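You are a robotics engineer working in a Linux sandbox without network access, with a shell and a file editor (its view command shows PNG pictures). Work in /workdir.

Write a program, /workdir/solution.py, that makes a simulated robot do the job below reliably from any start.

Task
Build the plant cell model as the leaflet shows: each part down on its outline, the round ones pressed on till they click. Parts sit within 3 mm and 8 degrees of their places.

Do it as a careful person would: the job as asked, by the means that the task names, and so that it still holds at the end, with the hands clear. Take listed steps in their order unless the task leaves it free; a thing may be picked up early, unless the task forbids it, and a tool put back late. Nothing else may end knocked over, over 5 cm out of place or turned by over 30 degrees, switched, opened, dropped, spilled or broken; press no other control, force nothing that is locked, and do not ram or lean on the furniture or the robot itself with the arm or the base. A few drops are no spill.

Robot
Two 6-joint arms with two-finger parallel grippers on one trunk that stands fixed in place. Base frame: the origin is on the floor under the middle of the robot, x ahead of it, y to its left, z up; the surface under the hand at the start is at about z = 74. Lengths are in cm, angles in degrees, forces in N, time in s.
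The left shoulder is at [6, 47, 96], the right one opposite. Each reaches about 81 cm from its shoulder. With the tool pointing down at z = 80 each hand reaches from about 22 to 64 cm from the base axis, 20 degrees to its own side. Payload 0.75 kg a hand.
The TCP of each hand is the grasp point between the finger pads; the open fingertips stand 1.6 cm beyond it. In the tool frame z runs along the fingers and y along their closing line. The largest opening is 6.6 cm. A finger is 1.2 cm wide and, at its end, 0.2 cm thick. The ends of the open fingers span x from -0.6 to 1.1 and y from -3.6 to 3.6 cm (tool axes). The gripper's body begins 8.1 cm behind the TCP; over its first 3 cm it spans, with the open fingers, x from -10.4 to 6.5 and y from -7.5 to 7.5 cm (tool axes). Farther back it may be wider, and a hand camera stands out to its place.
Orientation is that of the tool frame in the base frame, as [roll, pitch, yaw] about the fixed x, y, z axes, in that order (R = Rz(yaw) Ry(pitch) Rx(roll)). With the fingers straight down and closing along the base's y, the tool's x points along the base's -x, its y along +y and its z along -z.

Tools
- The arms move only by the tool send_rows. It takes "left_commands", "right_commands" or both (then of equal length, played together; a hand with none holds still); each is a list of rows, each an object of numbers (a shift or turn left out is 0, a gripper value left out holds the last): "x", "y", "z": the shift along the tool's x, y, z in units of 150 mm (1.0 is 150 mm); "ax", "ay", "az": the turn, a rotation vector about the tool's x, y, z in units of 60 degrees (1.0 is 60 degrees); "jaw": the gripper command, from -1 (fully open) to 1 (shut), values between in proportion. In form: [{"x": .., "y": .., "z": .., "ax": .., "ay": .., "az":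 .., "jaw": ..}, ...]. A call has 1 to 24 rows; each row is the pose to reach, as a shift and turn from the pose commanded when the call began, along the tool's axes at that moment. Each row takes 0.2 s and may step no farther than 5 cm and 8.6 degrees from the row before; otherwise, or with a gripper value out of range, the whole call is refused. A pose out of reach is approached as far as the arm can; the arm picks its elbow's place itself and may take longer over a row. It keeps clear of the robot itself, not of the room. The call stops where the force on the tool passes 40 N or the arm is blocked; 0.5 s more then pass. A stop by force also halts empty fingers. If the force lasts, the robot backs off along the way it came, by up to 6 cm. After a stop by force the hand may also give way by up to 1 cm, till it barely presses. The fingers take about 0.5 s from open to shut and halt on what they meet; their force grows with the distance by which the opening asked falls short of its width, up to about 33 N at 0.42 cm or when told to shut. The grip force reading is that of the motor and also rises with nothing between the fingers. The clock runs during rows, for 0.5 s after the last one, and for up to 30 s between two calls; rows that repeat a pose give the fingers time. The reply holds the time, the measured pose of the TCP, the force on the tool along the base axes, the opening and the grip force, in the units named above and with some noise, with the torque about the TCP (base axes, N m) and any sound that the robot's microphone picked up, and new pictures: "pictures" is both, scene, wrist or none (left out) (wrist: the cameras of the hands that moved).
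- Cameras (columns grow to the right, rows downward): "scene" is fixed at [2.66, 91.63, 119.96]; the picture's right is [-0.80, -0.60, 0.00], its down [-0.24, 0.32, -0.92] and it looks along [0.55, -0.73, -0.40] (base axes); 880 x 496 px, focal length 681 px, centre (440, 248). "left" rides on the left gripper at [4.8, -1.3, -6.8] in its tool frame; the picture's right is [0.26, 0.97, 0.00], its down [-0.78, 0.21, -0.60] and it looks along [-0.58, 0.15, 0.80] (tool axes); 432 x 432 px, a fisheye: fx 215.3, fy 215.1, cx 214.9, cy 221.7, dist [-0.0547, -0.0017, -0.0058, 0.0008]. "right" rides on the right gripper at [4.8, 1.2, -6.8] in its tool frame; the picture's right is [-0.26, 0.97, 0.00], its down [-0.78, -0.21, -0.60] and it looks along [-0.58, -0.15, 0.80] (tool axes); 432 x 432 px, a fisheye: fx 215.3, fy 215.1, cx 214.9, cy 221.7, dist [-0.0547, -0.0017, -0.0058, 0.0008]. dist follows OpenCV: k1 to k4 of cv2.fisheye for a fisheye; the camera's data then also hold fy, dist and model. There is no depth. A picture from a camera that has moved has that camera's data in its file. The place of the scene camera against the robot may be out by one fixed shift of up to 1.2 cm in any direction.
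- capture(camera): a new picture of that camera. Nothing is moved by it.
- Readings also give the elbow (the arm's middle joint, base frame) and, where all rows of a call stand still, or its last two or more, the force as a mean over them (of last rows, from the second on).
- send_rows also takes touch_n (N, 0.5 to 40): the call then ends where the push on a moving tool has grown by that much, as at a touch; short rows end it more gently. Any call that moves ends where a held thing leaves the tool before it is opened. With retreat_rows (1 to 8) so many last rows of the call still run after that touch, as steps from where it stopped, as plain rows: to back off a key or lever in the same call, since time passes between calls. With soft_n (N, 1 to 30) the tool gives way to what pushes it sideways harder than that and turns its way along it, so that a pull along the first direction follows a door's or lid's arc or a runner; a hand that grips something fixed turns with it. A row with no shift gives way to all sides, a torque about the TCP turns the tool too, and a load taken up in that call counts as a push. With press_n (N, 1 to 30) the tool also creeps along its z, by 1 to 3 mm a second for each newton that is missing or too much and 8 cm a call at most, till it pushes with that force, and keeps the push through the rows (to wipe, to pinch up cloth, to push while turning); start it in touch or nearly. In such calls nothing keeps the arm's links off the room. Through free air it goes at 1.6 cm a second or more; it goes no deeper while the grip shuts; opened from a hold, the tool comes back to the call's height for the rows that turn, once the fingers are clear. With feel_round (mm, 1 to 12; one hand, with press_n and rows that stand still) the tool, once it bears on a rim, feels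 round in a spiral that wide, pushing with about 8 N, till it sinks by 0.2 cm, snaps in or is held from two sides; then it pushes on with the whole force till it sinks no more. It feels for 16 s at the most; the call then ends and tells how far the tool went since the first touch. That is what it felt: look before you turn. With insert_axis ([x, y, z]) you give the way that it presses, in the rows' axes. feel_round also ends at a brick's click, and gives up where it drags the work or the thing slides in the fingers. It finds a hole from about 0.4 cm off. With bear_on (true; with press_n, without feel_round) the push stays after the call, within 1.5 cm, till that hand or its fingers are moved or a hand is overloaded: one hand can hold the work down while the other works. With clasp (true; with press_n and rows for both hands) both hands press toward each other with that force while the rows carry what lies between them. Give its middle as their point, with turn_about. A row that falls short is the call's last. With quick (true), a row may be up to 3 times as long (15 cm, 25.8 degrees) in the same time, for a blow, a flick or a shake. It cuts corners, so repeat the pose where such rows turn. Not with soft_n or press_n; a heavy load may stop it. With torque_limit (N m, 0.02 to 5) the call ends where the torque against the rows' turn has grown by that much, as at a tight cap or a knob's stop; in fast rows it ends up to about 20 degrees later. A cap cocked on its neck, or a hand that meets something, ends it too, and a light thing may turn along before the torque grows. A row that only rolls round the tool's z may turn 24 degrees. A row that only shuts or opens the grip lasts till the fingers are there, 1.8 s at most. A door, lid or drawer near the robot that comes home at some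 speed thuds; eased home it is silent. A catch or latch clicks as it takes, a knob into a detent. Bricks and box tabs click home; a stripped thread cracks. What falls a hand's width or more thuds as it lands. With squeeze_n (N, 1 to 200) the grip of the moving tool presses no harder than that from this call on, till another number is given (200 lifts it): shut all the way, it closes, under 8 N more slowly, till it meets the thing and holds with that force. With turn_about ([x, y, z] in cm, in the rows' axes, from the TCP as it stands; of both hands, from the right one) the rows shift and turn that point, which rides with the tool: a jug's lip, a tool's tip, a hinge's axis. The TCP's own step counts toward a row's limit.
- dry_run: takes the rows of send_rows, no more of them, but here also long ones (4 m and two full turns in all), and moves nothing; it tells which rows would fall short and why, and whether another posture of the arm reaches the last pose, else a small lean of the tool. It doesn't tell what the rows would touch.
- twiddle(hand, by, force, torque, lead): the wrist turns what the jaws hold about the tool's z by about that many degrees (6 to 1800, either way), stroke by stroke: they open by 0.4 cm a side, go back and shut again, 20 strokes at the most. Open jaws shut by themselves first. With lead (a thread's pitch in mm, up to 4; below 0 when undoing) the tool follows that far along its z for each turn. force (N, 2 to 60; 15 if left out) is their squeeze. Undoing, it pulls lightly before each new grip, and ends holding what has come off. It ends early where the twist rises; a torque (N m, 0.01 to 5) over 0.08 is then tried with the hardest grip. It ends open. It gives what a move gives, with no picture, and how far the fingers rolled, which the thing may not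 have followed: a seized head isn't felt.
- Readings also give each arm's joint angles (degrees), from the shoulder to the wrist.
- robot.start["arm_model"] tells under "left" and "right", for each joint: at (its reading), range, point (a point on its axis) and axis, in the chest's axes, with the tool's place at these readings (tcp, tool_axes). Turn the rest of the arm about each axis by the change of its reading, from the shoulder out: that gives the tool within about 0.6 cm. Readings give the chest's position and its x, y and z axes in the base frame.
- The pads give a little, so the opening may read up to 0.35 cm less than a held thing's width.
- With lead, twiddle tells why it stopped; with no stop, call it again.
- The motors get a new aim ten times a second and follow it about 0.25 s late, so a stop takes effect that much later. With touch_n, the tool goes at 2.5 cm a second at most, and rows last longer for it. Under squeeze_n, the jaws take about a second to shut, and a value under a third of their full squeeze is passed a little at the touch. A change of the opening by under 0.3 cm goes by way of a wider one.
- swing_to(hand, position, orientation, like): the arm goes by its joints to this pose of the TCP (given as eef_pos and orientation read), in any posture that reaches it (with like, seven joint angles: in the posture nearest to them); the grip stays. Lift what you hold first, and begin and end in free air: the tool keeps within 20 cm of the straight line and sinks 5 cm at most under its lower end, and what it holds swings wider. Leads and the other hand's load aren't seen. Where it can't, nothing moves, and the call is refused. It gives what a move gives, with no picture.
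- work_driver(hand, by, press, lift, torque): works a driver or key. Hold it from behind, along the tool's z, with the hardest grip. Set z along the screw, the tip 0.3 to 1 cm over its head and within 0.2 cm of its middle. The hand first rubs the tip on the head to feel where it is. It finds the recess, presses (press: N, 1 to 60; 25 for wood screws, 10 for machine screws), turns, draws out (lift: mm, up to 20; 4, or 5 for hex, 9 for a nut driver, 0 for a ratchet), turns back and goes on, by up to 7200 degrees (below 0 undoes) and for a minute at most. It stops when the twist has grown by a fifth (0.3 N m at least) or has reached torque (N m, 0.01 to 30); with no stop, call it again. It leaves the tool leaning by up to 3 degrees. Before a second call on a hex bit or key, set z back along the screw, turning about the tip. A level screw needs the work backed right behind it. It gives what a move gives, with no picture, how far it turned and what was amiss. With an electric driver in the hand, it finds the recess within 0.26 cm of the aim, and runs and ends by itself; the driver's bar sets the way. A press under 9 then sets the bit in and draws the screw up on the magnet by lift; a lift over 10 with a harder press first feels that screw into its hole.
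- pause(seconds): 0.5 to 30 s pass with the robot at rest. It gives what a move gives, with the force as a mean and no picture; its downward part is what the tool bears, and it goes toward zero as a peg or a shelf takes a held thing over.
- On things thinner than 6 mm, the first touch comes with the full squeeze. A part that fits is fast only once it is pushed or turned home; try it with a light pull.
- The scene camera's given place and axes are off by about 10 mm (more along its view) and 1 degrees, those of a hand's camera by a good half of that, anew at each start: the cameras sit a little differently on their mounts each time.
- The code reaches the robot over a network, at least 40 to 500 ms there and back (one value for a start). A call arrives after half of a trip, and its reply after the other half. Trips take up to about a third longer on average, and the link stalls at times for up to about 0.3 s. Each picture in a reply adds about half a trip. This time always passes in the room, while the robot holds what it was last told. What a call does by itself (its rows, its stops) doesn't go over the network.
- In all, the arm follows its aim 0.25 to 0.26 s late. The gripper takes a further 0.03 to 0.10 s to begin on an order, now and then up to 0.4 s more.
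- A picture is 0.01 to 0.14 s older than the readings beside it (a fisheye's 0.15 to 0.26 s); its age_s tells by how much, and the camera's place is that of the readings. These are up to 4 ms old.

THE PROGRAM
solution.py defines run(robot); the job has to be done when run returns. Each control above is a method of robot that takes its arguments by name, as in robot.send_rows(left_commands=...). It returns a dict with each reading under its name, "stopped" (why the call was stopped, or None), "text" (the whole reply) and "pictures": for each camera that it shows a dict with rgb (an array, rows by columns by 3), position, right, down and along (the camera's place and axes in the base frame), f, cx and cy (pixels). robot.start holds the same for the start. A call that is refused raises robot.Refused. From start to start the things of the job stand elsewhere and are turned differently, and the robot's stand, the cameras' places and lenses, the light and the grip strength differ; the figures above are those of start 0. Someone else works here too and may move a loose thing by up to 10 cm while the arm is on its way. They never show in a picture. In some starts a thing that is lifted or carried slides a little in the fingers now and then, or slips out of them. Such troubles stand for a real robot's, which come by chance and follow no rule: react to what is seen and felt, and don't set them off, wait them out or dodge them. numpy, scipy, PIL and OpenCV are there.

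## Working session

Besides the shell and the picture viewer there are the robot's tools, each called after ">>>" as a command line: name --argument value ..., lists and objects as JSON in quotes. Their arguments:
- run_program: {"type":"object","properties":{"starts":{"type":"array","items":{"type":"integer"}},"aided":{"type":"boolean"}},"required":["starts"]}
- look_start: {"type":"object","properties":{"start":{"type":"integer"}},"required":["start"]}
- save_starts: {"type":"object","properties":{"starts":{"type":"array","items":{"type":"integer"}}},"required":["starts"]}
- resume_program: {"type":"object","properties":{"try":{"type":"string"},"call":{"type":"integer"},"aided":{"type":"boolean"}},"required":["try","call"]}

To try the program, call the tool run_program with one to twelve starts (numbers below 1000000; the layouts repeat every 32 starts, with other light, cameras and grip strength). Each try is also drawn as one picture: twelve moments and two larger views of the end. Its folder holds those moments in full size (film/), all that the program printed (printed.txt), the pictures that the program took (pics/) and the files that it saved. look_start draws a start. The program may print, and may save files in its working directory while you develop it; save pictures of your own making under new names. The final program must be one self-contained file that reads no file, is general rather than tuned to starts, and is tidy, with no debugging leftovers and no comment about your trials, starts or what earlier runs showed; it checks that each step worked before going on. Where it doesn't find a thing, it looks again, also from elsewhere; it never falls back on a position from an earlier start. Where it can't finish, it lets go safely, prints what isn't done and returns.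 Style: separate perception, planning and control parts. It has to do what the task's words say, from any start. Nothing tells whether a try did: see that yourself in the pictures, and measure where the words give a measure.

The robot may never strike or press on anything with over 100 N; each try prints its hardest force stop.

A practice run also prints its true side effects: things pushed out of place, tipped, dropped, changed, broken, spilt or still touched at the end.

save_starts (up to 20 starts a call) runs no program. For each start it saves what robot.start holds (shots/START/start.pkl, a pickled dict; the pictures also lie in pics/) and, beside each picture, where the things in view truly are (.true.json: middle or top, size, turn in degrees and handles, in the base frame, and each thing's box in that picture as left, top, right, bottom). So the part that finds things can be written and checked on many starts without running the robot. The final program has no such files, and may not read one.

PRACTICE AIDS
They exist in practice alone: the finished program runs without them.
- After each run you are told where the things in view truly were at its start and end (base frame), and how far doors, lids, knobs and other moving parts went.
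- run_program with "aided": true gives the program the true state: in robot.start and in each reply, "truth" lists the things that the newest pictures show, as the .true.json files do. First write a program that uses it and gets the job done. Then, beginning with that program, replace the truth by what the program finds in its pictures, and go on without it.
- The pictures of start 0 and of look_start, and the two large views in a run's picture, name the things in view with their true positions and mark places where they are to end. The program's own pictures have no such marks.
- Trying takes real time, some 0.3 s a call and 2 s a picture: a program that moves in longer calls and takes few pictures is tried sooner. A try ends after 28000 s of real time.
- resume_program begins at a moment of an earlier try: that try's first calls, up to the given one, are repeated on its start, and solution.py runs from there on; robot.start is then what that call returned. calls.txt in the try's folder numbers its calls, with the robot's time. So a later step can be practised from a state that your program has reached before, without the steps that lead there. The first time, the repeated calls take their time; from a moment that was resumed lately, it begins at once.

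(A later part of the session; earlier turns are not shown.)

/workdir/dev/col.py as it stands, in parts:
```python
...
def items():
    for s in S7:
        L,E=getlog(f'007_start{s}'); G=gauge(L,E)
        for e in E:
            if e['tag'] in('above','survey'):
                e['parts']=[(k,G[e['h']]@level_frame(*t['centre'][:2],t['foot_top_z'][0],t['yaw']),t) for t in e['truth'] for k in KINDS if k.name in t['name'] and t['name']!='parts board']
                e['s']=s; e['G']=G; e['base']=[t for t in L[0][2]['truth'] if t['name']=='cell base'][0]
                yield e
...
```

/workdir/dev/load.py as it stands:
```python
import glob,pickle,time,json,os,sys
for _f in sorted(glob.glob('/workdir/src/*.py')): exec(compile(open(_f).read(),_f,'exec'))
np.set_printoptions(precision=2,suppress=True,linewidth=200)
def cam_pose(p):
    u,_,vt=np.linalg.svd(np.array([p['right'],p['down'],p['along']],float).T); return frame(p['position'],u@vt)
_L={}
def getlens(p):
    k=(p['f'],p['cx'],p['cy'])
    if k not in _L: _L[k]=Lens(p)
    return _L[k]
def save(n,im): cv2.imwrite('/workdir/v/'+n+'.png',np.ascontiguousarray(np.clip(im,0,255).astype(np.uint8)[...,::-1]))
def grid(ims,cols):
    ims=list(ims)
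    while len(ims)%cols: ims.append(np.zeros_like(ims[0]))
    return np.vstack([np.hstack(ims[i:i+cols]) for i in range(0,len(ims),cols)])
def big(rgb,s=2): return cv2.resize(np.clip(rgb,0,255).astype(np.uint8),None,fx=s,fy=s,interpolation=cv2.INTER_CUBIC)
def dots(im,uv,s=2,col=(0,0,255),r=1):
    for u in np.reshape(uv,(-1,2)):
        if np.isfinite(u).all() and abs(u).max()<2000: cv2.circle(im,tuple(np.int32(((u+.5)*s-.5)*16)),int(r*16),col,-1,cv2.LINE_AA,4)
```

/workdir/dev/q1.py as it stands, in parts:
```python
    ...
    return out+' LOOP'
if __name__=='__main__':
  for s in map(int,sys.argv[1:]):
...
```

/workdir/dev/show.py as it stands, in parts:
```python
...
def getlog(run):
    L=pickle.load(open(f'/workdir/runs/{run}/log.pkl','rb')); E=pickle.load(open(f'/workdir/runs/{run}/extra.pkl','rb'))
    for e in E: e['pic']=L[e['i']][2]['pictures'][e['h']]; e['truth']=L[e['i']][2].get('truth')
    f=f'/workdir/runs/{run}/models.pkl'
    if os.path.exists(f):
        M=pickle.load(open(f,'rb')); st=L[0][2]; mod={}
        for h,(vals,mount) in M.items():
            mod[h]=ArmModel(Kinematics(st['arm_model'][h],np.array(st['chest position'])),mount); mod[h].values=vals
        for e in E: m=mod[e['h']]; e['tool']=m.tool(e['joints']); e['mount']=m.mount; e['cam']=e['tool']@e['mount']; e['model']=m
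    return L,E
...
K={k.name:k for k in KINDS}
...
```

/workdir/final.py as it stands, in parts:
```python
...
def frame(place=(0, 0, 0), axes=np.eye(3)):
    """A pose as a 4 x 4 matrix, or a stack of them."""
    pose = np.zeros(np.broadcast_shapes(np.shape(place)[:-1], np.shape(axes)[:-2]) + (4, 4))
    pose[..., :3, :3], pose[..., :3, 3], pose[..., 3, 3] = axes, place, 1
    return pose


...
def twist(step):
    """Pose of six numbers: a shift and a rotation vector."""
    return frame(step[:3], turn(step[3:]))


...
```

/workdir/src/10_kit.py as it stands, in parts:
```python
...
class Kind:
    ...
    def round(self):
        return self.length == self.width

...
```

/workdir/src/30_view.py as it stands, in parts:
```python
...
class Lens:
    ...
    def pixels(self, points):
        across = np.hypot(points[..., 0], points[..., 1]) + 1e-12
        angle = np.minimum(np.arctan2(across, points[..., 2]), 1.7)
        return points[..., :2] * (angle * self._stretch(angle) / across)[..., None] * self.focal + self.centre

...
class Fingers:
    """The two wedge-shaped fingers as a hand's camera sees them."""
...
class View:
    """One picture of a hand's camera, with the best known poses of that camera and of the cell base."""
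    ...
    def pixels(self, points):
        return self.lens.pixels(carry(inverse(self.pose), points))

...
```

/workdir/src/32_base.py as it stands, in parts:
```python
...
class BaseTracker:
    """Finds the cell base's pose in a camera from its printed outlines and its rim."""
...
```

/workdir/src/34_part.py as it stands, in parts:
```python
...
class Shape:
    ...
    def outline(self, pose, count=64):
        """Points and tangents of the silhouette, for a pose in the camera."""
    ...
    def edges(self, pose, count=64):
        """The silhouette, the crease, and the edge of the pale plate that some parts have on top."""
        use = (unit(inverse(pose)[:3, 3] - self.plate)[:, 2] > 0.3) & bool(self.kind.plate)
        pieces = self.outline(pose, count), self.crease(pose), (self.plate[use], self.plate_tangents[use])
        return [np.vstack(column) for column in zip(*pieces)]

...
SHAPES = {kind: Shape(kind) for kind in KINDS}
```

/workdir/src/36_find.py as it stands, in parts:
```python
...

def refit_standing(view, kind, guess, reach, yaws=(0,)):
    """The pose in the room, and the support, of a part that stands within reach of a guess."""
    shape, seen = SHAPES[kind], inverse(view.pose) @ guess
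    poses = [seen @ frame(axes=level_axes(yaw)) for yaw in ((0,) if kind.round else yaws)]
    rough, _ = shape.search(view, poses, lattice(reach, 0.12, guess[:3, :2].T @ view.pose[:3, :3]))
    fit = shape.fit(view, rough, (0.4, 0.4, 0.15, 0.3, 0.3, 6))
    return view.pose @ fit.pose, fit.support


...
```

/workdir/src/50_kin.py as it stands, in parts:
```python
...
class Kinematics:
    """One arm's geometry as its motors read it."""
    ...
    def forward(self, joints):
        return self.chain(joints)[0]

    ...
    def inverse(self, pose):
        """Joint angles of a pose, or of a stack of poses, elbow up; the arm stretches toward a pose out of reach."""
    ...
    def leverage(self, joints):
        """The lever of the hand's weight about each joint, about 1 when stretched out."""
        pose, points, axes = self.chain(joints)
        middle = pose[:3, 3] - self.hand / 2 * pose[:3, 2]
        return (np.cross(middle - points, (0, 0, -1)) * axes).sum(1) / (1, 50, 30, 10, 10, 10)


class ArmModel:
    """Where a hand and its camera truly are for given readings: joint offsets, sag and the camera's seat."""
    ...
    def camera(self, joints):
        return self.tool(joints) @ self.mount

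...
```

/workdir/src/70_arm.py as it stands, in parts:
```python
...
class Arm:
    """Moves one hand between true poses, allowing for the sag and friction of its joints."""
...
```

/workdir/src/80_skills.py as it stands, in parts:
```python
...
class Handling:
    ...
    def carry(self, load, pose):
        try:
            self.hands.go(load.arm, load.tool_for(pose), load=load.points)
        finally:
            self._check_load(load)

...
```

```bash
cd /workdir; grep -v "inhand\|sight \|stand _surr" runs/008_start4/log.txt | cut -c1-150 | tail -n +12 | head -130
```

```text
  43  101 pull 16.6 right ['chloroplast']
  43  101 TAKE chloroplast right (34.5,-18.9,73.86 y53 l0) h53 t0 skew 0 gap 4.1 cost 3.0
  50  139     stand _check_gr [-0.07 -0.01  0.03 -0.31] 1.00 (34.6,-18.8,73.99 y53 l0) TRUE [34.9, -18.5] z74.0 y-126 l0
  50  139   held [ 0.19 -0.01  1.94] gap 2.03
  50  139 SET (36.0,-28.0,74.00 y45 l0) h46 t0
  65  169 pulled (34.7,-7.8,76.00 y-92 l0)
  65  169 TAKE starch grain right (52.2,-28.2,74.13 y0 l0) h0 t0 skew 0 gap 4.2 cost 0.3
  75  185 SETBACK take the fingers didn't get round the starch grain
  75  185 TAKE starch grain right (53.1,-28.1,73.95 y0 l0) h0 t0 skew 0 gap 4.2 cost 0.7
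  82  198     stand _check_gr [-0.13 -0.24  0.25 -0.63] 0.68 (52.6,-28.1,74.71 y-1 l0) TRUE [52.9, -27.7] z74.6 y-53 l0
  82  198   held [ 0.46 -0.24  1.69] gap 2.57
  82  198 FIT 0 h14 t0
  91  213     down [ 0.34  0.1   0.54  0.27 -0.76  0.25]
  92  214     pressed False [0.32 0.03 0.49] [0.5, 2.4, 12.6]
  98  223     down [-0.01  0.02  0.39  0.23 -0.36 -0.2 ]
 102  229     pressed False [-1.09 -0.47 -0.02] [12.4, 8.7, 27.2]
 108  238     down [ 0.2  -0.02  0.27  0.13 -0.27 -0.25]
 112  243     pressed False [-0.15 -0.26  0.01] [12.4, 7.5, 29.7]
 120  254     down [ 0.29  0.24  0.76  0.3  -0.9   0.54]
 121  256     pressed False [0.12 0.31 0.69] [0.5, 1.6, 10.0]
 126  262     stand _check_sl [-0.16 -1.    0.05 -0.5 ] 0.56 (37.5,-4.0,75.98 y-92 l0) TRUE [38.4, -3.1] z75.8 y-53 l33 slot[-0.76 -0.18] 38
 126  262 SETBACK fit the starch grain doesn't sit on its outline
 126  262 TAKE starch grain right (37.5,-4.0,75.98 y-92 l0) h103 t0 skew 0 gap 4.2 cost 0.0
 137  279     stand _check_gr [ 0.02 -0.06  0.   -0.12] 0.78 (38.3,-3.6,76.60 y-92 l0) TRUE [38.4, -3.1] z75.8 y-53 l33 slot[-0.76 -0.18] 38
 137  279   held [0.28 0.06 1.7 ] gap 2.07
 137  279 FIT 0 h43 t0
 146  294     down [-0.54 -0.05  0.78 -0.67  1.06 -0.11]
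 147  296     pressed False [-0.51 -0.1   0.76] [-2.6, -3.8, 10.8]
 153  304     down [-0.52 -0.19  0.77 -0.8   0.98  0.07]
 154  306     pressed False [-0.45 -0.12  0.69] [-0.7, 0.9, 9.0]
 162  317     down [-0.56 -0.25  0.67 -0.77  1.07  0.37]
 163  318     pressed False [-0.55 -0.25  0.72] [-0.5, -1.9, 9.8]
 171  329     down [-0.17 -0.08  0.2  -0.25  0.55  0.22]
 173  332    ! send_rows  snap
 173  332     pressed True [-0.01  0.03  0.03] [3.3, 7.7, 8.4]
 177  336     stand _check_sl [ 0.07 -0.1   0.14 -1.3 ] 0.86 (38.4,-4.3,76.13 y-93 l0) TRUE [38.5, -3.9] z76.0 y-118 l0 slot[-0.06 -0.06] -27
 177  336   OK 0
 177  336 TAKE vesicle left (48.4,31.3,74.37 y-0 l0) h-90 t10 skew 0 gap 3.6 cost 0.2
 186  353     stand _check_gr [ 0.1   0.01 -0.08 -0.26] 0.90 (48.6,31.3,74.40 y-0 l0) TRUE [48.2, 31.6] z74.6 y-170 l0
 186  353   held [0.03 0.1  2.15] gap 1.46
 186  353 FIT 1 h58 t10
 192  368     down [-0.21  0.05  0.46  0.4   0.37 -0.06]
 194  371    ! send_rows  snap
 194  371     pressed True [ 0.04 -0.16 -0.19] [4.6, -11.1, 9.2]
 195  372    ! send_rows  pop
 198  375     stand _check_sl [ 0.03  0.03  0.11 -0.18] 0.50 (30.7,-4.1,76.06 y-92 l0) TRUE [30.8, -3.9] z76.0 y-21 l0 slot[-0.03  0.04] 70
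 198  375   OK 1
 198  375 TAKE vesicle right (65.3,-22.2,74.16 y-10 l0) h-175 t20 skew 0 gap 3.6 cost 1.6
 208  395     stand _check_gr [ 0.04 -0.    0.33 -0.06] 0.71 (65.2,-22.5,74.15 y-10 l0) TRUE [65.5, -22.0] z74.1 y92 l0
 208  395   held [-0.1   0.01  1.86] gap 1.51
 208  395 FIT 2 h58 t20
 218  414     down [-0.09  0.02  0.14  0.02  0.35 -0.04]
 222  419    ! send_rows stopped in row 3 (right hand): the force on the tool passed its limit at 49 N (the readings are from after the stop); the com
 222  419     pressed False [-0.   -0.01 -0.11] [-1.9, -3.6, 2.2]
 230  431     down [-0.25  0.03  0.53  0.11  0.74  0.09]
 234  437    ! send_rows  snap
 234  437     pressed True [-0.02  0.01 -0.13] [6.4, 1.3, 31.6]
 235  438    ! send_rows  pop
 238  442     stand _check_sl [-0.   -0.    0.13 -0.04] 0.52 (28.9,-18.6,76.08 y-92 l0) TRUE [29.2, -18.3] z76.1 y-36 l0 slot[-0.   -0.01] 55
 238  442   OK 2
 238  442 TAKE yellow reticulum left (29.8,11.3,74.21 y52 l0) h52 t0 skew 0 gap 3.9 cost 0.0
 250  464     stand _check_gr [0.   0.04 0.   0.02] 0.90 (30.2,11.4,73.93 y53 l0) TRUE [30.1, 11.4] z74.0 y53 l0
 250  464   held [0.45 0.04 2.07] gap 1.8
 250  464 FIT 3 h-92 t0
 260  483     down [ 0.    0.04 -0.07  0.12 -0.2   0.25]
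 261  484     pressed True [-0.02  0.09 -0.07] [1.6, -4.6, 13.8]
 265  489     stand _check_sl [-0.02  0.02  0.    0.3 ] 0.78 (27.3,-0.6,75.88 y-91 l0) TRUE [27.3, -0.7] z76.0 y-91 l0 slot[ 0.03 -0.02] 0
 265  489   OK 3
 265  489 TAKE teal reticulum left (43.2,27.1,73.75 y89 l0) h-91 t0 skew 0 gap 4.2 cost 0.8
 272  501     stand _check_gr [-0.05 -0.17  0.03 -0.37] 0.75 (43.8,26.4,74.32 y89 l0) TRUE [43.5, 27.0] z74.6 y-88 l0
 272  501   held [0.23 0.17 2.15] gap 2.12
 272  501 FIT 4 h-99 t0
 277  511     down [ 0.1  -0.08  0.14  0.01 -0.19  0.15]
 278  512     pressed True [ 0.13 -0.12  0.09] [-2.2, 4.5, 11.7]
 282  517     stand _check_sl [-0.02  0.02  0.03  0.59] 0.84 (31.5,1.4,75.97 y-99 l0) TRUE [31.4, 1.5] z76.0 y-98 l0 slot[-0.04 -0.05] 1
 282  517   OK 4
 282  517 TAKE golgi body right (39.9,-50.7,74.19 y14 l0) h14 t0 skew 0 gap 4.7 cost 0.0
 289  531     stand _check_gr [-0.06  0.01 -0.01 -0.66] 0.92 (40.0,-50.8,74.19 y13 l0) TRUE [40.7, -50.7] z74.0 y14 l0
 289  531   held [0.37 0.01 1.99] gap 2.59
 289  531 FIT 5 h98 t0
 296  544     down [-0.06  0.08 -0.03  0.04  0.06  0.15]
 297  546     pressed True [-0.07  0.08 -0.03] [7.7, 12.5, 11.2]
 301  551     stand _check_sl [ 0.04 -0.07  0.03  1.19] 0.86 (28.0,-8.4,75.90 y-81 l0) TRUE [28.2, -8.1] z76.0 y100 l0 slot[ 0.02 -0.09] 1
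 301  551   OK 5
 301  551 TAKE mitochondrion left (44.6,14.3,74.25 y130 l0) h-20 t10 skew 30 gap 4.4 cost 3.7
 311  571     stand _check_gr [ 0.27  0.1  -0.04 24.3 ] 0.98 (44.9,14.5,74.64 y156 l0) TRUE [44.8, 14.6] z74.6 y157 l0
 311  571   held [1.01 0.05 2.14] gap 1.64
 311  571 FIT 6 h-56 t10
 316  580     down [-0.06 -0.06 -0.04  0.21 -0.19 -0.04]
 317  581     pressed True [-0.01 -0.09 -0.08] [2.3, -2.3, 12.2]
 321  586     stand _check_sl [-0.01  0.02 -0.    0.61] 0.82 (42.3,2.2,76.13 y-61 l0) TRUE [42.3, 2.5] z76.0 y119 l0 slot[-0.03  0.03] 0
 321  586   OK 6
 321  586 TAKE mitochondrion left (33.5,18.4,74.22 y74 l0) h-106 t25 skew 0 gap 3.7 cost 2.8
 327  598     stand _check_gr [-0.01 -0.05  0.03 -0.44] 0.88 (33.7,18.6,74.04 y80 l0) TRUE [33.5, 18.8] z74.0 y-99 l0
 327  598   held [0.61 0.05 2.01] gap 1.62
 327  598 FIT 7 h-71 t25
 332  608     down [-0.11 -0.01 -0.12  0.25  0.13  0.29]
 333  610     pressed True [-0.08 -0.04 -0.11] [13.4, -20.8, 10.4]
 337  614     stand _check_sl [ 0.03  0.01 -0.04 -0.01] 0.66 (41.2,-9.6,75.95 y-72 l0) TRUE [41.3, -9.3] z76.0 y-71 l0 slot[-0.01  0.03] 0
 337  614   OK 7
 337  614 TAKE mitochondrion right (29.0,-30.4,74.17 y81 l0) h81 t10 skew 0 gap 3.7 cost 0.2
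 346  633     stand _check_gr [ 0.06 -0.16  0.03 -3.9 ] 0.54 (29.4,-30.8,73.55 y73 l0) TRUE [29.7, -30.5] z74.0 y-101 l0
 346  633   held [ 0.11 -0.16  2.2 ] gap 1.6
 346  633 FIT 8 h81 t10
 353  646     down [ 0.14  0.06  0.3  -0.22 -0.58 -0.03]
 354  647     pressed True [-0.23 -0.01  0.07] [3.5, 1.1, 5.0]
 358  652     stand _check_sl [0.64 0.08 0.08 4.57] 0.71 (27.7,-15.4,75.99 y-99 l0) TRUE [27.8, -15.4] z76.0 y-97 l18 slot[ 0.92 -0.16] 6
 358  652 SETBACK fit the mitochondrion doesn't sit on its outline
 358  652 TAKE mitochondrion right (27.7,-15.4,75.99 y-99 l0) h81 t0 skew 0 gap 3.7 cost 0.0
 366  662     stand _check_gr [0.04 0.06 0.06 1.52] 0.69 (27.6,-15.4,76.24 y-101 l0) TRUE [27.8, -15.4] z76.0 y-96 l18 slot[ 0.92 -0.16] 7
 366  662   held [ 0.29 -0.06  2.06] gap 1.64
 366  662 FIT 8 h76 t0
 373  673     down [ 0.02  0.06  0.06 -0.03 -0.02  0.03]
 374  675     pressed True [0.02 0.04 0.02] [5.7, 9.0, 12.2]
 378  680     stand _check_sl [ 0.14 -0.04  0.22 -4.34] 0.81 (27.6,-14.9,76.13 y-108 l0) TRUE [28.0, -14.5] z76.0 y-104 l0 slot[0.02 0.02] -1
 378  680   OK 8
 378  680 TAKE chloroplast left (52.1,25.4,74.55 y119 l0) h-61 t20 skew 0 gap 4.1 cost 1.2
 387  695     stand _check_gr [-0.03 -0.05  0.01  1.42] 0.84 (52.6,25.2,74.68 y120 l0) TRUE [52.3, 25.7] z74.6 y120 l0
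 387  695   held [0.72 0.05 2.  ] gap 2.02
 387  695 FIT 9 h-85 t20
 392  706     down [-0.06 -0.06 -0.08  0.11  0.08  0.15]
 393  707     pressed True [-0.04 -0.08 -0.08] [3.3, -4.4, 12.9]
 397  712     stand _check_sl [-0.02  0.01 -0.02 -0.15] 0.74 (42.4,-3.6,75.98 y-84 l0) TRUE [42.5, -3.4] z76.0 y97 l0 slot[0.07 0.03] 0
 397  712   OK 9
 397  712 TAKE chloroplast right (30.9,-37.8,74.42 y168 l0) h-12 t10 skew 0 gap 4.1 cost 0.3
 404  725     stand _check_gr [-0.11  0.12 -0.12  5.41] 0.65 (30.9,-38.2,73.90 y173 l0) TRUE [31.4, -37.9] z74.0 y-11 l0
 404  725   held [-0.13 -0.12  2.02] gap 2.02
 404  725 FIT 10 h68 t10
 413  741     down [-0.06 -0.03  0.49  2.21  8.01  0.39]
 414  742     pressed True [-0.67  0.18 -0.05] [9.1, 7.7, 21.8]
```

```bash
cd /workdir; cat > dev/rec.py <<'EOF'
from show import *
def getrec(run):
    D=pickle.load(open(f'/workdir/runs/{run}/rec.pkl','rb')); st=D['start']
    D['kin']={h:Kinematics(st['arm_model'][h],np.array(st['chest position'])) for h in ('left','right')}
    D['lens']={h:getlens(st['pictures'][h]) for h in ('left','right')}
    D['byn']={e['n']:e for e in D['views']}
    return D
def rmodel(D,e):
    m=ArmModel(D['kin'][e['h']],e['given']); m.values=e['values']; return m
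def rview(D,e):
    m=rmodel(D,e); return View(e['rgb'],D['lens'][e['h']],m.camera(e['joints']),Fingers(m.mount,e['gap']),e['base'])
def rpic(D,e,s=2,box=(60,60,372,372),g=.8,notes=True):
    v=rview(D,e); o=np.array(box[:2])
    im=big((e['rgb'][box[1]:box[3],box[0]:box[2]]/255.)**g*255,s)
    for n in e['notes'] if notes else ():
        if n[0] in('standing','held'):
            k=K[n[1]]; pose=inverse(v.pose)@n[3] if n[0]=='standing' else inverse(v.fingers.mount)@n[3]
            dots(im,v.lens.pixels(carry(pose,SHAPES[k].edges(pose)[0]))-o,s,(0,255,255),.7)
        if n[0]=='base':
            dots(im,v.lens.pixels(carry(n[1],TR.outline[::2]))-o,s,(255,0,255),.5)
    cv2.putText(im,f"{e['n']} {e['by'][0]}",(2,12),0,.45,(0,0,255),1); return im
TR=BaseTracker()
if __name__=='__main__':
    D=getrec(sys.argv[1]); ns=[int(a) for a in sys.argv[4:]]; cols=int(sys.argv[2]); s=float(sys.argv[3])
    box=tuple(map(int,os.environ.get('BOX','60,60,372,372').split(',')))
    es=[min(D['views'],key=lambda e:abs(e['n']-n)) for n in ns]
    save('r',grid([rpic(D,e,s,box,notes=not os.environ.get('RAW')) for e in es],cols))
EOF
cd dev; python3 rec.py 008_start11 3 1.6 302 306 310 322 328 365
```

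```text
(no output)
```

View /workdir/v/r.png

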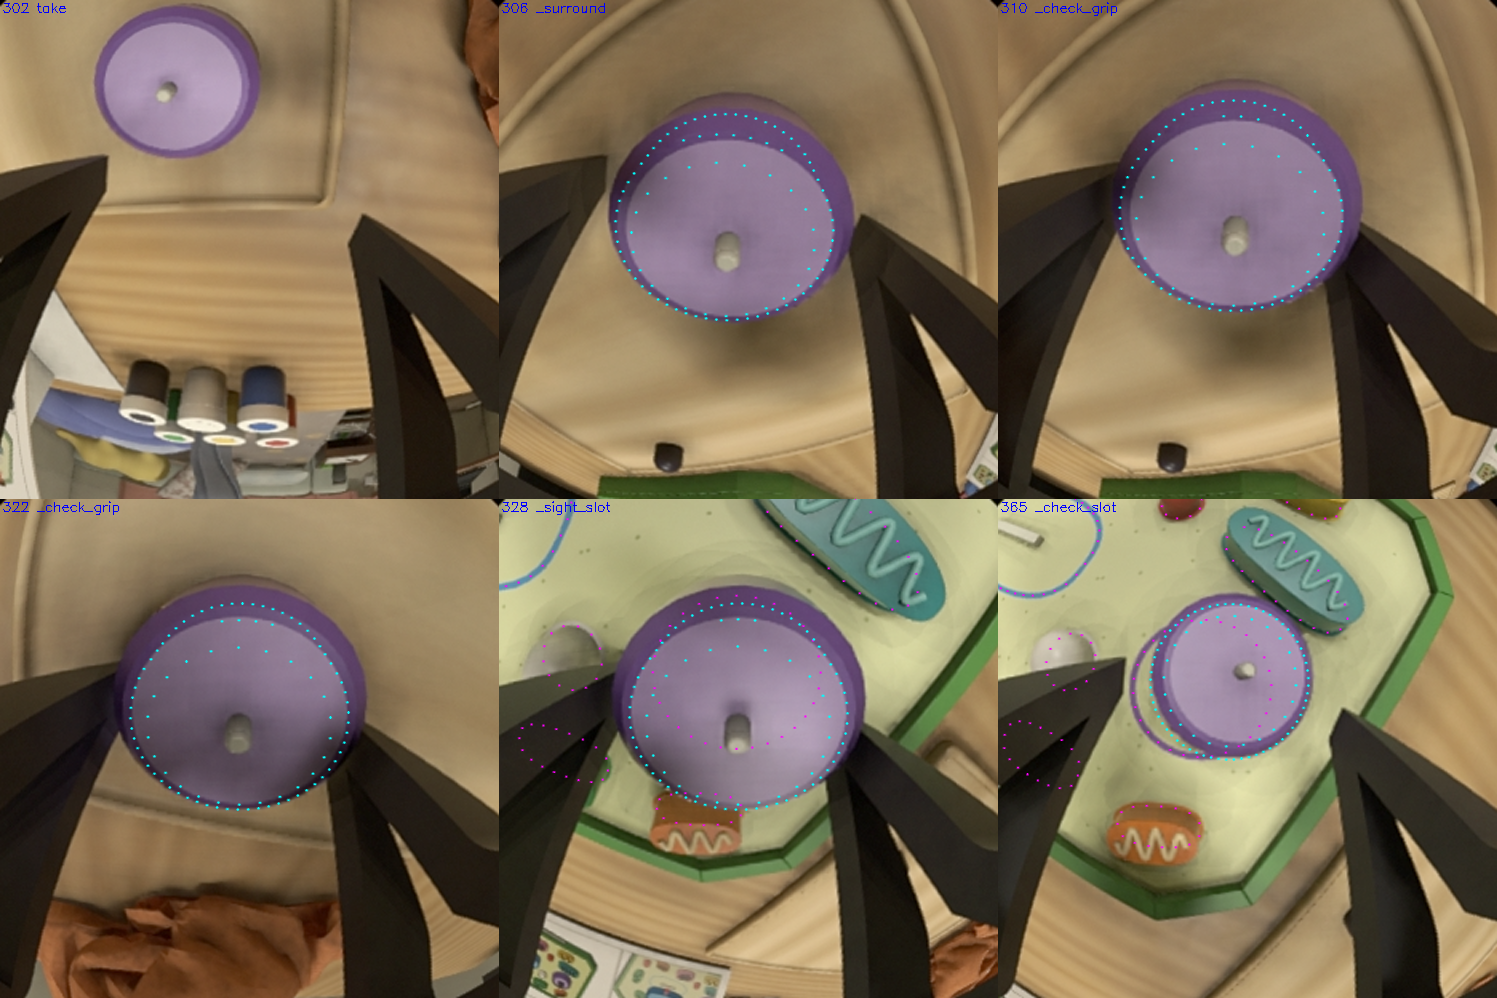

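```bash
cd /workdir/dev; BOX=130,110,310,290 python3 rec.py 008_start12 4 2.2 80 82 99 101 113 118 124 143; python3 - <<'EOF'
from rec import *
D=getrec('008_start12')
for i in range(95,103):
    n,k,r=D['calls'][i]
    print(i+1,n,{a:(len(b) if isinstance(b,list) else b) for a,b in k.items()},[r.get('right_'+x) for x in('eef_pos','orientation','wrist_force','finger_gap','finger_force')],r.get('clock'))
print([t for t in D['byn'][101]['truth'] if 'vesicle' in t['name']])
EOF
```

```text
96 capture {'camera': 'right'} [None, None, None, None, None] None
97 send_rows {'right_commands': 4} [[60.13, -17.54, 79.77], [178.4, 14.9, -151.4], [-2.7, -1.5, -0.7], 3.6, 0.0] 227.4
98 send_rows {'right_commands': 7} [[60.18, -17.55, 76.74], [178.4, 14.8, -151.5], [-5.9, -3.0, -1.2], 3.6, 0.0] 229.7
99 capture {'camera': 'right'} [None, None, None, None, None] None
100 send_rows {'right_commands': 1} [[60.17, -17.42, 76.84], [178.4, 15.0, -151.7], [0.6, 0.5, -0.3], 1.39, 33.5] 231.6
101 capture {'camera': 'right'} [None, None, None, None, None] None
102 send_rows {'right_commands': 13} [[58.27, -15.55, 81.22], [178.7, 15.6, -149.9], [-16.7, -11.6, 0.9], 0.0, 25.8] 234.3
103 send_rows {'right_commands': 6} [[58.88, -15.36, 84.23], [178.6, 17.2, -150.0], [-3.6, -2.0, -1.2], 0.0, 25.7] 236.4
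[{'name': 'red vesicle', 'centre': [41.5, 7.5, 76.9], 'size': [1.6, 1.6, 1.8], 'yaw': 96.0, 'tilt': 0, 'foot_top_z': [76.0, 77.8]}, {'name': 'red vesicle', 'centre': [59.2, -17.7, 75.6], 'size': [1.6, 1.6, 1.8], 'yaw': -152.0, 'tilt': 9, 'foot_top_z': [74.6, 76.6]}]
```

View /workdir/v/r.png

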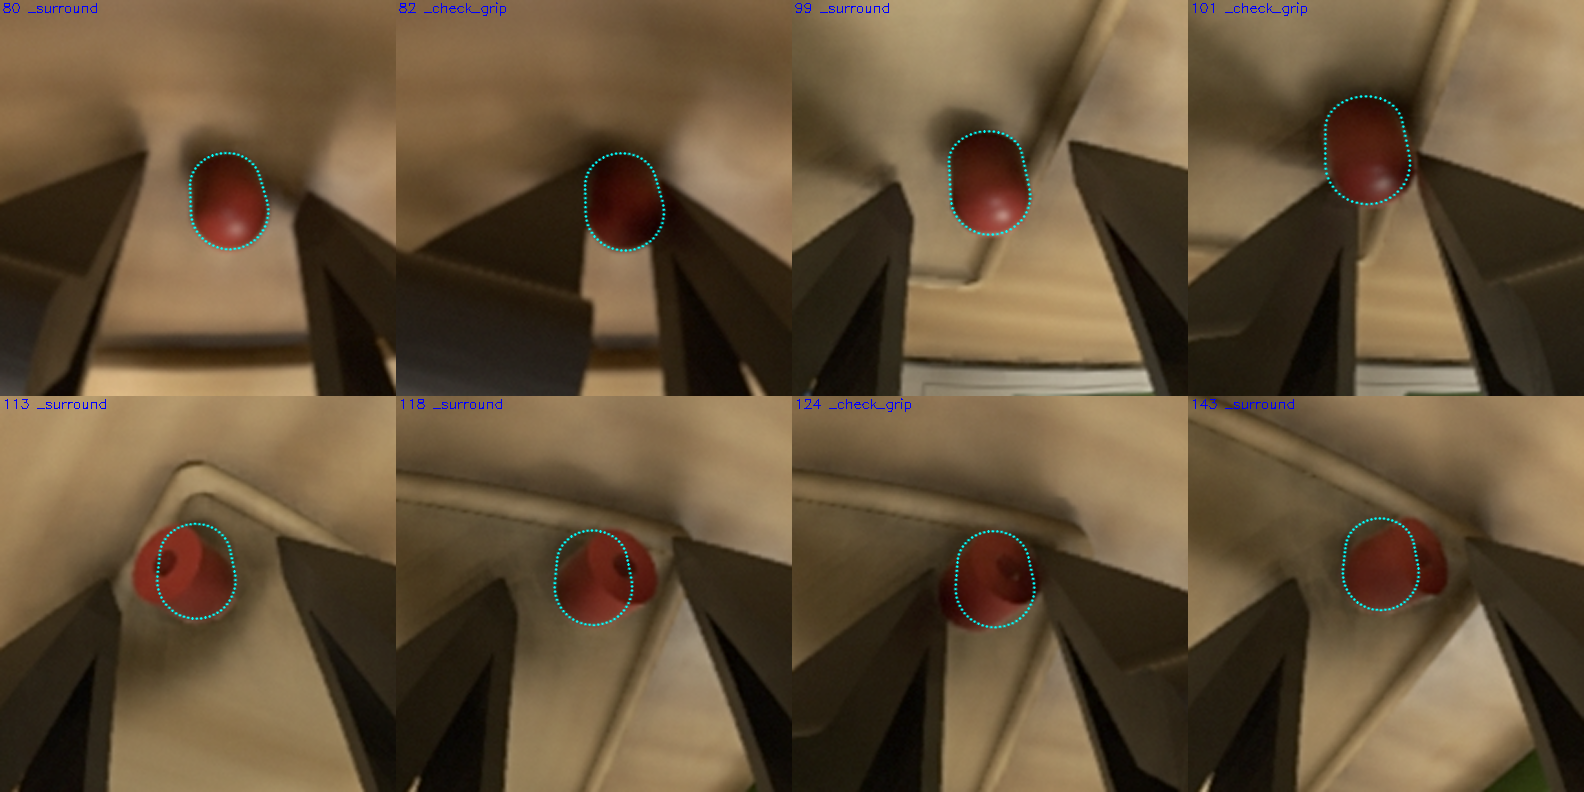

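```bash
cd /workdir; sed -n '1p;18,75p' runs/008_start4/log.txt | cut -c1-150;  tail -n 62 runs/008_start4/log.txt | cut -c1-150 | head -40
```

```text
  43  101 base (50.8,-7.4,76.00 y-91 l0) sights 10 worst [0.55 0.77 0.93]
  65  169 pulled (34.7,-7.8,76.00 y-92 l0)
  65  169 TAKE starch grain right (52.2,-28.2,74.13 y0 l0) h0 t0 skew 0 gap 4.2 cost 0.3
  70  178     stand _surround [ 0.42 -0.16 -0.15  0.3 ] 0.47 (52.7,-28.1,74.09 y0 l0) TRUE [52.5, -27.6] z74.6 y-48 l0
  72  180     stand _surround [ 0.29  0.04 -0.06  0.02] 0.45 (53.0,-28.1,74.03 y0 l0) TRUE [52.8, -27.5] z74.6 y-48 l0
  74  182     stand _surround [ 0.13 -0.02 -0.08 -0.16] 0.59 (53.1,-28.1,73.95 y-0 l0) TRUE [52.9, -27.5] z74.6 y-49 l0
  75  185 SETBACK take the fingers didn't get round the starch grain
  75  185 TAKE starch grain right (53.1,-28.1,73.95 y0 l0) h0 t0 skew 0 gap 4.2 cost 0.7
  80  191     stand _surround [ 0.08 -0.1   0.13 -0.04] 0.58 (52.8,-27.9,74.46 y0 l0) TRUE [52.9, -27.5] z74.6 y-49 l0
  82  198     stand _check_gr [-0.13 -0.24  0.25 -0.63] 0.68 (52.6,-28.1,74.71 y-1 l0) TRUE [52.9, -27.7] z74.6 y-53 l0
  82  198   held [ 0.46 -0.24  1.69] gap 2.57
  82  198 FIT 0 h14 t0
  84  202     inhand [ 0.33  0.03 -0.47 -0.51 29.48  0.07] 0.31
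  84  202     sight [ 0.29 -0.3   2.56 -0.54 29.53  0.1 ] 327 78
  86  205     inhand [-0.01 -0.   -0.02 -0.01 -0.01 -0.  ] 0.16
  86  205     sight [-0.11  0.12  1.03  0.06  0.04  0.18] 211 66
  88  207     inhand [ 0.   -0.02  0.01  0.    0.   -0.  ] 0.22
  88  207     sight [ 0.2   0.08  1.2   0.34 -0.15  0.21] 218 66
  90  210     inhand [ 0.02  0.01  0.01 -0.01  0.01  0.  ] 0.12
  90  210     sight [ 0.01 -0.17  1.05 -0.15 -0.09 -0.26] 212 66
  91  213     down [ 0.34  0.1   0.54  0.27 -0.76  0.25]
  92  214     pressed False [0.32 0.03 0.49] [0.5, 2.4, 12.6]
  95  217     inhand [ 0.02 -0.03  0.02  0.02  0.01  0.  ] 0.20
  95  217     sight [-0.05  0.12  1.25  0.18 -0.18  0.18] 221 67
  97  220     inhand [0.02 0.   0.03 0.01 0.01 0.  ] 0.18
  97  220     sight [ 0.04  0.04  1.16  0.01 -0.07 -0.3 ] 210 65
  98  223     down [-0.01  0.02  0.39  0.23 -0.36 -0.2 ]
 102  229     pressed False [-1.09 -0.47 -0.02] [12.4, 8.7, 27.2]
 105  232     inhand [-0.01  0.08 -0.03 -0.05  0.    0.01] 0.44
 105  232     sight [-0.05  0.22  1.12 -0.1  -0.06  0.09] 215 64
 107  234     inhand [ 0.    0.02 -0.01 -0.01  0.01  0.01] 0.50
 107  234     sight [-0.07 -0.09  1.14 -0.18  0.   -0.01] 219 62
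 108  238     down [ 0.2  -0.02  0.27  0.13 -0.27 -0.25]
 112  243     pressed False [-0.15 -0.26  0.01] [12.4, 7.5, 29.7]
 115  247     inhand [-0.47  0.06  0.27 -0.91 -1.4   0.01] 0.76
 115  247     sight [-0.3   0.04  1.49 -0.76 -1.71 -0.09] 224 60
 117  249     inhand [-0.03  0.01  0.02 -0.03 -0.05 -0.01] 0.84
 117  249     sight [ 0.18  0.08  1.02  0.21 -0.12  0.37] 212 58
 119  252     inhand [-0.01  0.01  0.01 -0.03 -0.04  0.  ] 0.81
 119  252     sight [-0.05  0.    0.94 -0.04 -0.04 -0.01] 202 55
 120  254     down [ 0.29  0.24  0.76  0.3  -0.9   0.54]
 121  256     pressed False [0.12 0.31 0.69] [0.5, 1.6, 10.0]
 126  262     stand _check_sl [-0.16 -1.    0.05 -0.5 ] 0.56 (37.5,-4.0,75.98 y-92 l0) TRUE [38.4, -3.1] z75.8 y-53 l33 slot[-0.76 -0.18] 38
 126  262 SETBACK fit the starch grain doesn't sit on its outline
 126  262 TAKE starch grain right (37.5,-4.0,75.98 y-92 l0) h103 t0 skew 0 gap 4.2 cost 0.0
 131  272     stand _surround [ 0.17  0.04  0.15 -0.07] 0.73 (38.3,-3.6,76.57 y-92 l0) TRUE [38.4, -3.1] z75.8 y-53 l33 slot[-0.76 -0.18] 38
 133  275     stand _surround [ 0.01 -0.01 -0.    0.15] 0.78 (38.3,-3.6,76.57 y-92 l0) TRUE [38.4, -3.1] z75.8 y-53 l33 slot[-0.76 -0.18] 38
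 135  277     stand _surround [ 0.03  0.01  0.03 -0.33] 0.72 (38.3,-3.6,76.60 y-93 l0) TRUE [38.4, -3.1] z75.8 y-53 l33 slot[-0.76 -0.18] 38
 137  279     stand _check_gr [ 0.02 -0.06  0.   -0.12] 0.78 (38.3,-3.6,76.60 y-92 l0) TRUE [38.4, -3.1] z75.8 y-53 l33 slot[-0.76 -0.18] 38
 137  279   held [0.28 0.06 1.7 ] gap 2.07
 137  279 FIT 0 h43 t0
 139  283     inhand [-0.01  0.   -0.    0.    0.02 -0.01] 0.80
 139  283     sight [-0.04  0.3   3.01 -0.01  0.02 -0.32] 297 76
 141  286     inhand [ 0.   -0.01 -0.01 -0.01  0.02 -0.01] 0.75
 141  286     sight [-0.14  0.17  1.2  -0.06  0.37  0.2 ] 247 63
 143  288     inhand [-0.01  0.   -0.01 -0.02  0.01 -0.  ] 0.62
 143  288     sight [-0.04  0.13  1.03  0.02 -0.02 -0.08] 249 63
 145  291     inhand [  0.42   0.15   0.02   9.53 -34.97  -0.05] 0.85
 145  291     sight [  0.41   0.34   1.2    9.44 -34.83  -0.09] 253 64
 438  778     down [ 0.03  0.04 -0.    0.09 -0.12  0.09]
 439  780     pressed True [ 0.02  0.04 -0.01] [5.3, 5.7, 11.6]
 443  784     stand _check_sl [-0.19  0.1   0.24 -0.91] 0.77 (34.3,-18.9,76.21 y-3 l0) TRUE [34.7, -18.7] z76.0 y180 l0 slot[ 0. -0.] 1
 443  784   OK 11
 443  784 TAKE nucleus left (60.7,23.7,74.32 y-1 l0) h-16 t10 skew -0 gap 6.6 cost 0.3
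 449  798     stand _surround [ 0.43 -0.14  0.01 -0.73] 0.52 (62.0,23.8,74.00 y-2 l0) TRUE [60.7, 24.5] z74.6 y127 l0
 451  800     stand _surround [-0.02 -0.    0.03 -0.19] 0.56 (62.0,23.8,74.03 y-1 l0) TRUE [60.8, 24.4] z74.6 y127 l0
 453  802     stand _check_gr [ 0.05  0.23 -0.01  0.31] 0.53 (62.0,24.1,74.02 y-1 l0) TRUE [60.8, 24.6] z74.6 y127 l0
 453  802   held [0.83 0.23 2.6 ] gap 4.69
 453  802 FIT 12 h-62 t11
 455  807     inhand [-0.01  0.    0.01  0.09  0.1   0.02] 0.56
 455  807     sight [ 0.12 -0.04  2.79 -0.12  0.51  0.22] 14 137
 457  810     inhand [-0.02  0.   -0.01  0.2   0.19  0.01] 0.52
 457  810     sight [-0.06  0.04  0.75  0.21  0.36  0.07] 0 118
 458  813     down [ 0.23 -0.03 -0.07 -0.21 -0.26  0.11]
 462  819     pressed False [-0.3   0.41 -0.3 ] [-2.9, 3.3, 31.0]
 465  822     inhand [ 0.07 -0.07  0.04 -0.03  0.05  0.01] 0.36
 465  822     sight [ 0.17  0.11  0.82 -0.03  0.38  0.15] 0 117
 467  824     inhand [0.   0.01 0.01 0.01 0.05 0.01] 0.37
 467  824     sight [-0.03  0.06  0.8  -0.01  0.11  0.22] 0 119
 468  828     down [ 0.08  0.13 -0.16  0.02 -0.21  0.23]
 472  834     pressed False [-0.63  0.53 -0.69] [4.4, -6.2, 27.7]
 475  837     inhand [-1.03  0.11  1.01 -3.82 -5.13 -0.19] 0.57
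 475  837     sight [-1.03  0.08  1.81 -3.82 -4.88  0.01] 0 121
 477  840     inhand [-0.23 -0.03  0.23 -2.76 -3.39 -0.49] 0.91
 477  840     sight [-0.22  0.02  1.12 -2.91 -3.23 -0.33] 14 93
 479  842     inhand [-0.    0.    0.01  0.09  0.01  0.01] 0.93
 479  842     sight [-0.04  0.11  0.77  0.24 -0.07  0.22] 18 84
 480  845     down [ 0.47 -0.01  0.75 -0.24 -1.   -0.09]
 481  846     pressed False [0.47 0.01 0.75] [9.9, -15.2, 14.9]
 484  850     inhand [-0.   -0.   -0.    0.09  0.7   0.02] 0.88
 484  850     sight [-0.12  0.14  0.83  0.33  1.07  0.18] 16 86
 486  852     inhand [-0.02  0.    0.01  0.08  0.41  0.01] 0.90
 486  852     sight [0.01 0.12 0.87 0.27 0.53 0.01] 19 86
 488  854     inhand [-0.01  0.    0.01  0.13  0.24  0.03] 0.92
 488  854     sight [-0.01 -0.02  0.86 -0.04  0.19  0.56] 18 85
 489  857     down [ 0.25  0.03  0.77 -0.17 -0.6  -0.15]
 490  858     pressed False [0.28 0.05 0.77] [-1.3, -0.2, 11.7]
 495  864     stand _check_sl [ 0.27  0.58 -0.01 -0.12] 0.31 (37.5,0.8,75.91 y-92 l0) TRUE [38.2, 1.1] z75.8 y75 l13 slot[0.04 1.35] -14
 495  864 SETBACK fit the nucleus doesn't sit on its outline
```

```bash
cd /workdir/dev; BOX=120,100,320,300 python3 rec.py 008_start4 4 1.95 70 74 80 82 84 90 117 126 137 145 453 457
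```

```text
(no output)
```

View /workdir/v/r.png

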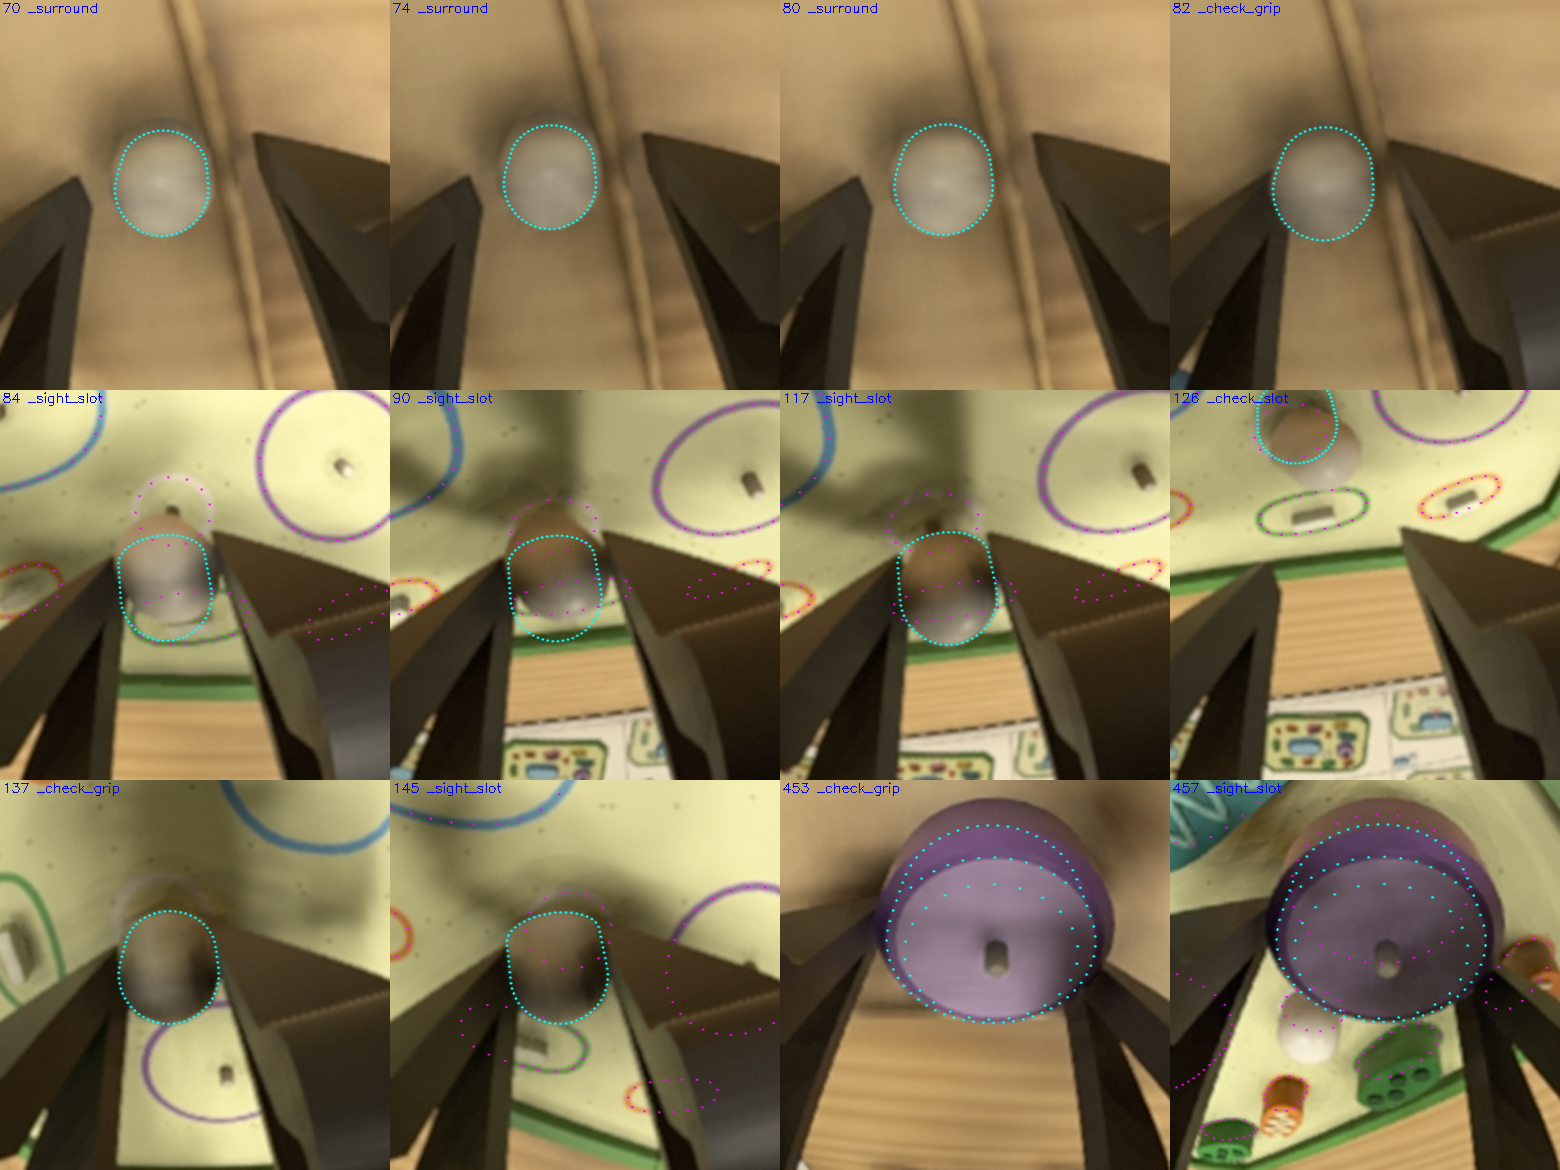

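```bash
cd /workdir/dev; cat > f1.py <<'EOF'
from rec import *
def follows(run):
    D=getrec(run); aim={}; last={}; out=[]
    for i,(n,k,r) in enumerate(D['calls']):
        if n=='swing_to':
            h=k['hand']; aim[h]=frame(k['position'],Rotation.from_euler('xyz',k['orientation'],degrees=True).as_matrix())
        elif n=='send_rows':
            h='left' if 'left_commands' in k else 'right'; rows=k[h+'_commands']; kin=D['kin'][h]
            if aim.get(h) is not None:
                P=[aim[h]@twist(np.array([w[a] for a in('x','y','z','ax','ay','az')])*(15,15,15,60,60,60)) for w in rows]
                C=np.array([kin.inverse(p) for p in P]); aim[h]=P[-1]
                read=frame(r[h+'_eef_pos'],Rotation.from_euler('xyz',r[h+'_orientation'],degrees=True).as_matrix()); q=kin.inverse(read)
                if r.get('stopped'): aim[h]=None
                elif len(rows)>=4 and len(rows)<24 and h in last:
                    tgt=C[-1]+Arm.SAG*kin.leverage(q)
                    out.append(dict(i=i+1,h=h,q=q,tgt=tgt,lead=C[-2]-C[-1],cmd=C[-2],lev=kin.leverage(q),dq=tgt-last[h],err=read[:3,3]-kin.forward(tgt)[:3,3],F=r[h+'_wrist_force'],n=len(rows),z=read[2,3]))
        else: continue
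        last[h]=D['kin'][h].inverse(frame(r[h+'_eef_pos'],Rotation.from_euler('xyz',r[h+'_orientation'],degrees=True).as_matrix()))
    return out
if __name__=='__main__':
  for run in sys.argv[1:]:
    O=follows(run)
    for h in('left','right'):
        o=[e for e in O if e['h']==h and e['z']>78.6]
        print(run,h,len(o),'rms',np.sqrt(np.mean([e['err']**2 for e in o],0)))
        for j in range(6):
            u=[e for e in o if abs(e['lead'][j])>.15 and np.sign(e['lead'][j])==np.sign(e['dq'][j])]
            s=np.array([np.sign(e['lead'][j]) for e in u]); L=np.array([e['lev'][j] for e in u]); y=np.array([e['q'][j]-e['cmd'][j] for e in u]); dq=np.array([abs(e['dq'][j]) for e in u])
            A=np.c_[L,-s,-s*abs(L)] if j in(1,2) else np.c_[L*(j in(3,4)),-s]
            w=np.ones(len(y))
            for _ in range(5): c=np.linalg.lstsq(A*w[:,None],y*w,rcond=None)[0]; res=y-A@c; w=1/np.sqrt(1+(res/.15)**2)
            print('   j',j+1,len(u),c,'res',np.round(np.median(abs(res)),3),np.round(res.std(),3),'small-move overshoot',np.round(np.median((res*s)[dq<.4]),2) if (dq<.4).any() else '', (dq<.4).sum())
EOF
python3 f1.py 008_start11 008_start4 008_start12
```

```text
008_start11 left 74 rms [0.29 0.21 0.39]
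   j 1 52 [0.   0.18] res 0.063 0.314 small-move overshoot 0.0 12
   j 2 73 [1.43 0.19 1.  ] res 0.158 0.482 small-move overshoot 0.07 12
   j 3 71 [ 0.5   0.71 -0.22] res 0.329 1.349 small-move overshoot 0.1 10
   j 4 55 [0.33 0.23] res 0.146 0.712 small-move overshoot 0.02 23
   j 5 68 [0.27 0.31] res 0.174 1.111 small-move overshoot 0.12 11
   j 6 66 [0.   0.24] res 0.205 0.785 small-move overshoot -0.04 20
008_start11 right 45 rms [0.12 0.09 0.11]
   j 1 30 [0.   0.19] res 0.063 0.113 small-move overshoot 0.02 7
   j 2 41 [ 1.41 -0.01  1.24] res 0.109 0.154 small-move overshoot -0.08 3
   j 3 41 [0.49 0.28 0.05] res 0.094 0.202 small-move overshoot 0.03 5
   j 4 31 [0.48 0.15] res 0.091 0.18 small-move overshoot -0.0 11
   j 5 38 [-0.23  0.24] res 0.092 0.181 small-move overshoot 0.07 3
   j 6 38 [0.   0.19] res 0.114 0.213 small-move overshoot 0.05 7
008_start4 left 58 rms [0.13 0.16 0.3 ]
   j 1 37 [0.   0.23] res 0.087 0.133 small-move overshoot -0.06 13
   j 2 54 [1.64 0.14 1.03] res 0.202 0.375 small-move overshoot 0.06 6
   j 3 55 [ 0.44  0.93 -0.44] res 0.312 0.502 small-move overshoot 0.1 1
   j 4 42 [1.16 0.14] res 0.123 0.152 small-move overshoot -0.04 17
   j 5 55 [0.76 0.4 ] res 0.183 0.305 small-move overshoot 0.02 4
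   j 6 46 [0.   0.15] res 0.167 0.202 small-move overshoot 0.07 12
008_start4 right 73 rms [0.13 0.16 0.15]
   j 1 56 [0.   0.15] res 0.098 0.167 small-move overshoot -0.04 18
   j 2 72 [1.5  0.23 1.  ] res 0.133 1.094 small-move overshoot 0.09 14
   j 3 69 [ 0.43 -0.05  0.59] res 0.172 1.211 small-move overshoot 0.12 15
   j 4 58 [-0.03  0.18] res 0.098 1.002 small-move overshoot 0.01 19
   j 5 69 [0.16 0.32] res 0.138 1.473 small-move overshoot -0.04 10
   j 6 62 [0.   0.16] res 0.197 0.915 small-move overshoot 0.02 14
008_start12 left 26 rms [0.13 0.1  0.22]
   j 1 15 [0.   0.15] res 0.035 0.068 small-move overshoot 0.04 3
   j 2 24 [1.38 0.2  0.99] res 0.139 0.24 small-move overshoot 0.13 2
   j 3 23 [ 0.44 -0.08  0.62] res 0.166 0.244 small-move overshoot -0.15 3
   j 4 15 [0.07 0.19] res 0.048 0.109 small-move overshoot -0.02 5
   j 5 24 [0.46 0.25] res 0.125 0.186 small-move overshoot 0.01 2
   j 6 21 [0.   0.16] res 0.105 0.169 small-move overshoot 0.06 6
008_start12 right 28 rms [0.11 0.1  0.15]
   j 1 17 [0.   0.16] res 0.104 0.111 small-move overshoot 0.02 6
   j 2 25 [1.51 0.63 0.49] res 0.094 0.212 small-move overshoot 0.32 2
   j 3 24 [0.25 0.08 0.38] res 0.158 0.288 small-move overshoot 0.04 3
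   j 4 16 [0.36 0.2 ] res 0.062 0.126 small-move overshoot -0.01 5
   j 5 25 [0.06 0.3 ] res 0.122 0.174 small-move overshoot 0.08 2
   j 6 20 [0.   0.15] res 0.124 0.153 small-move overshoot 0.02 4
```

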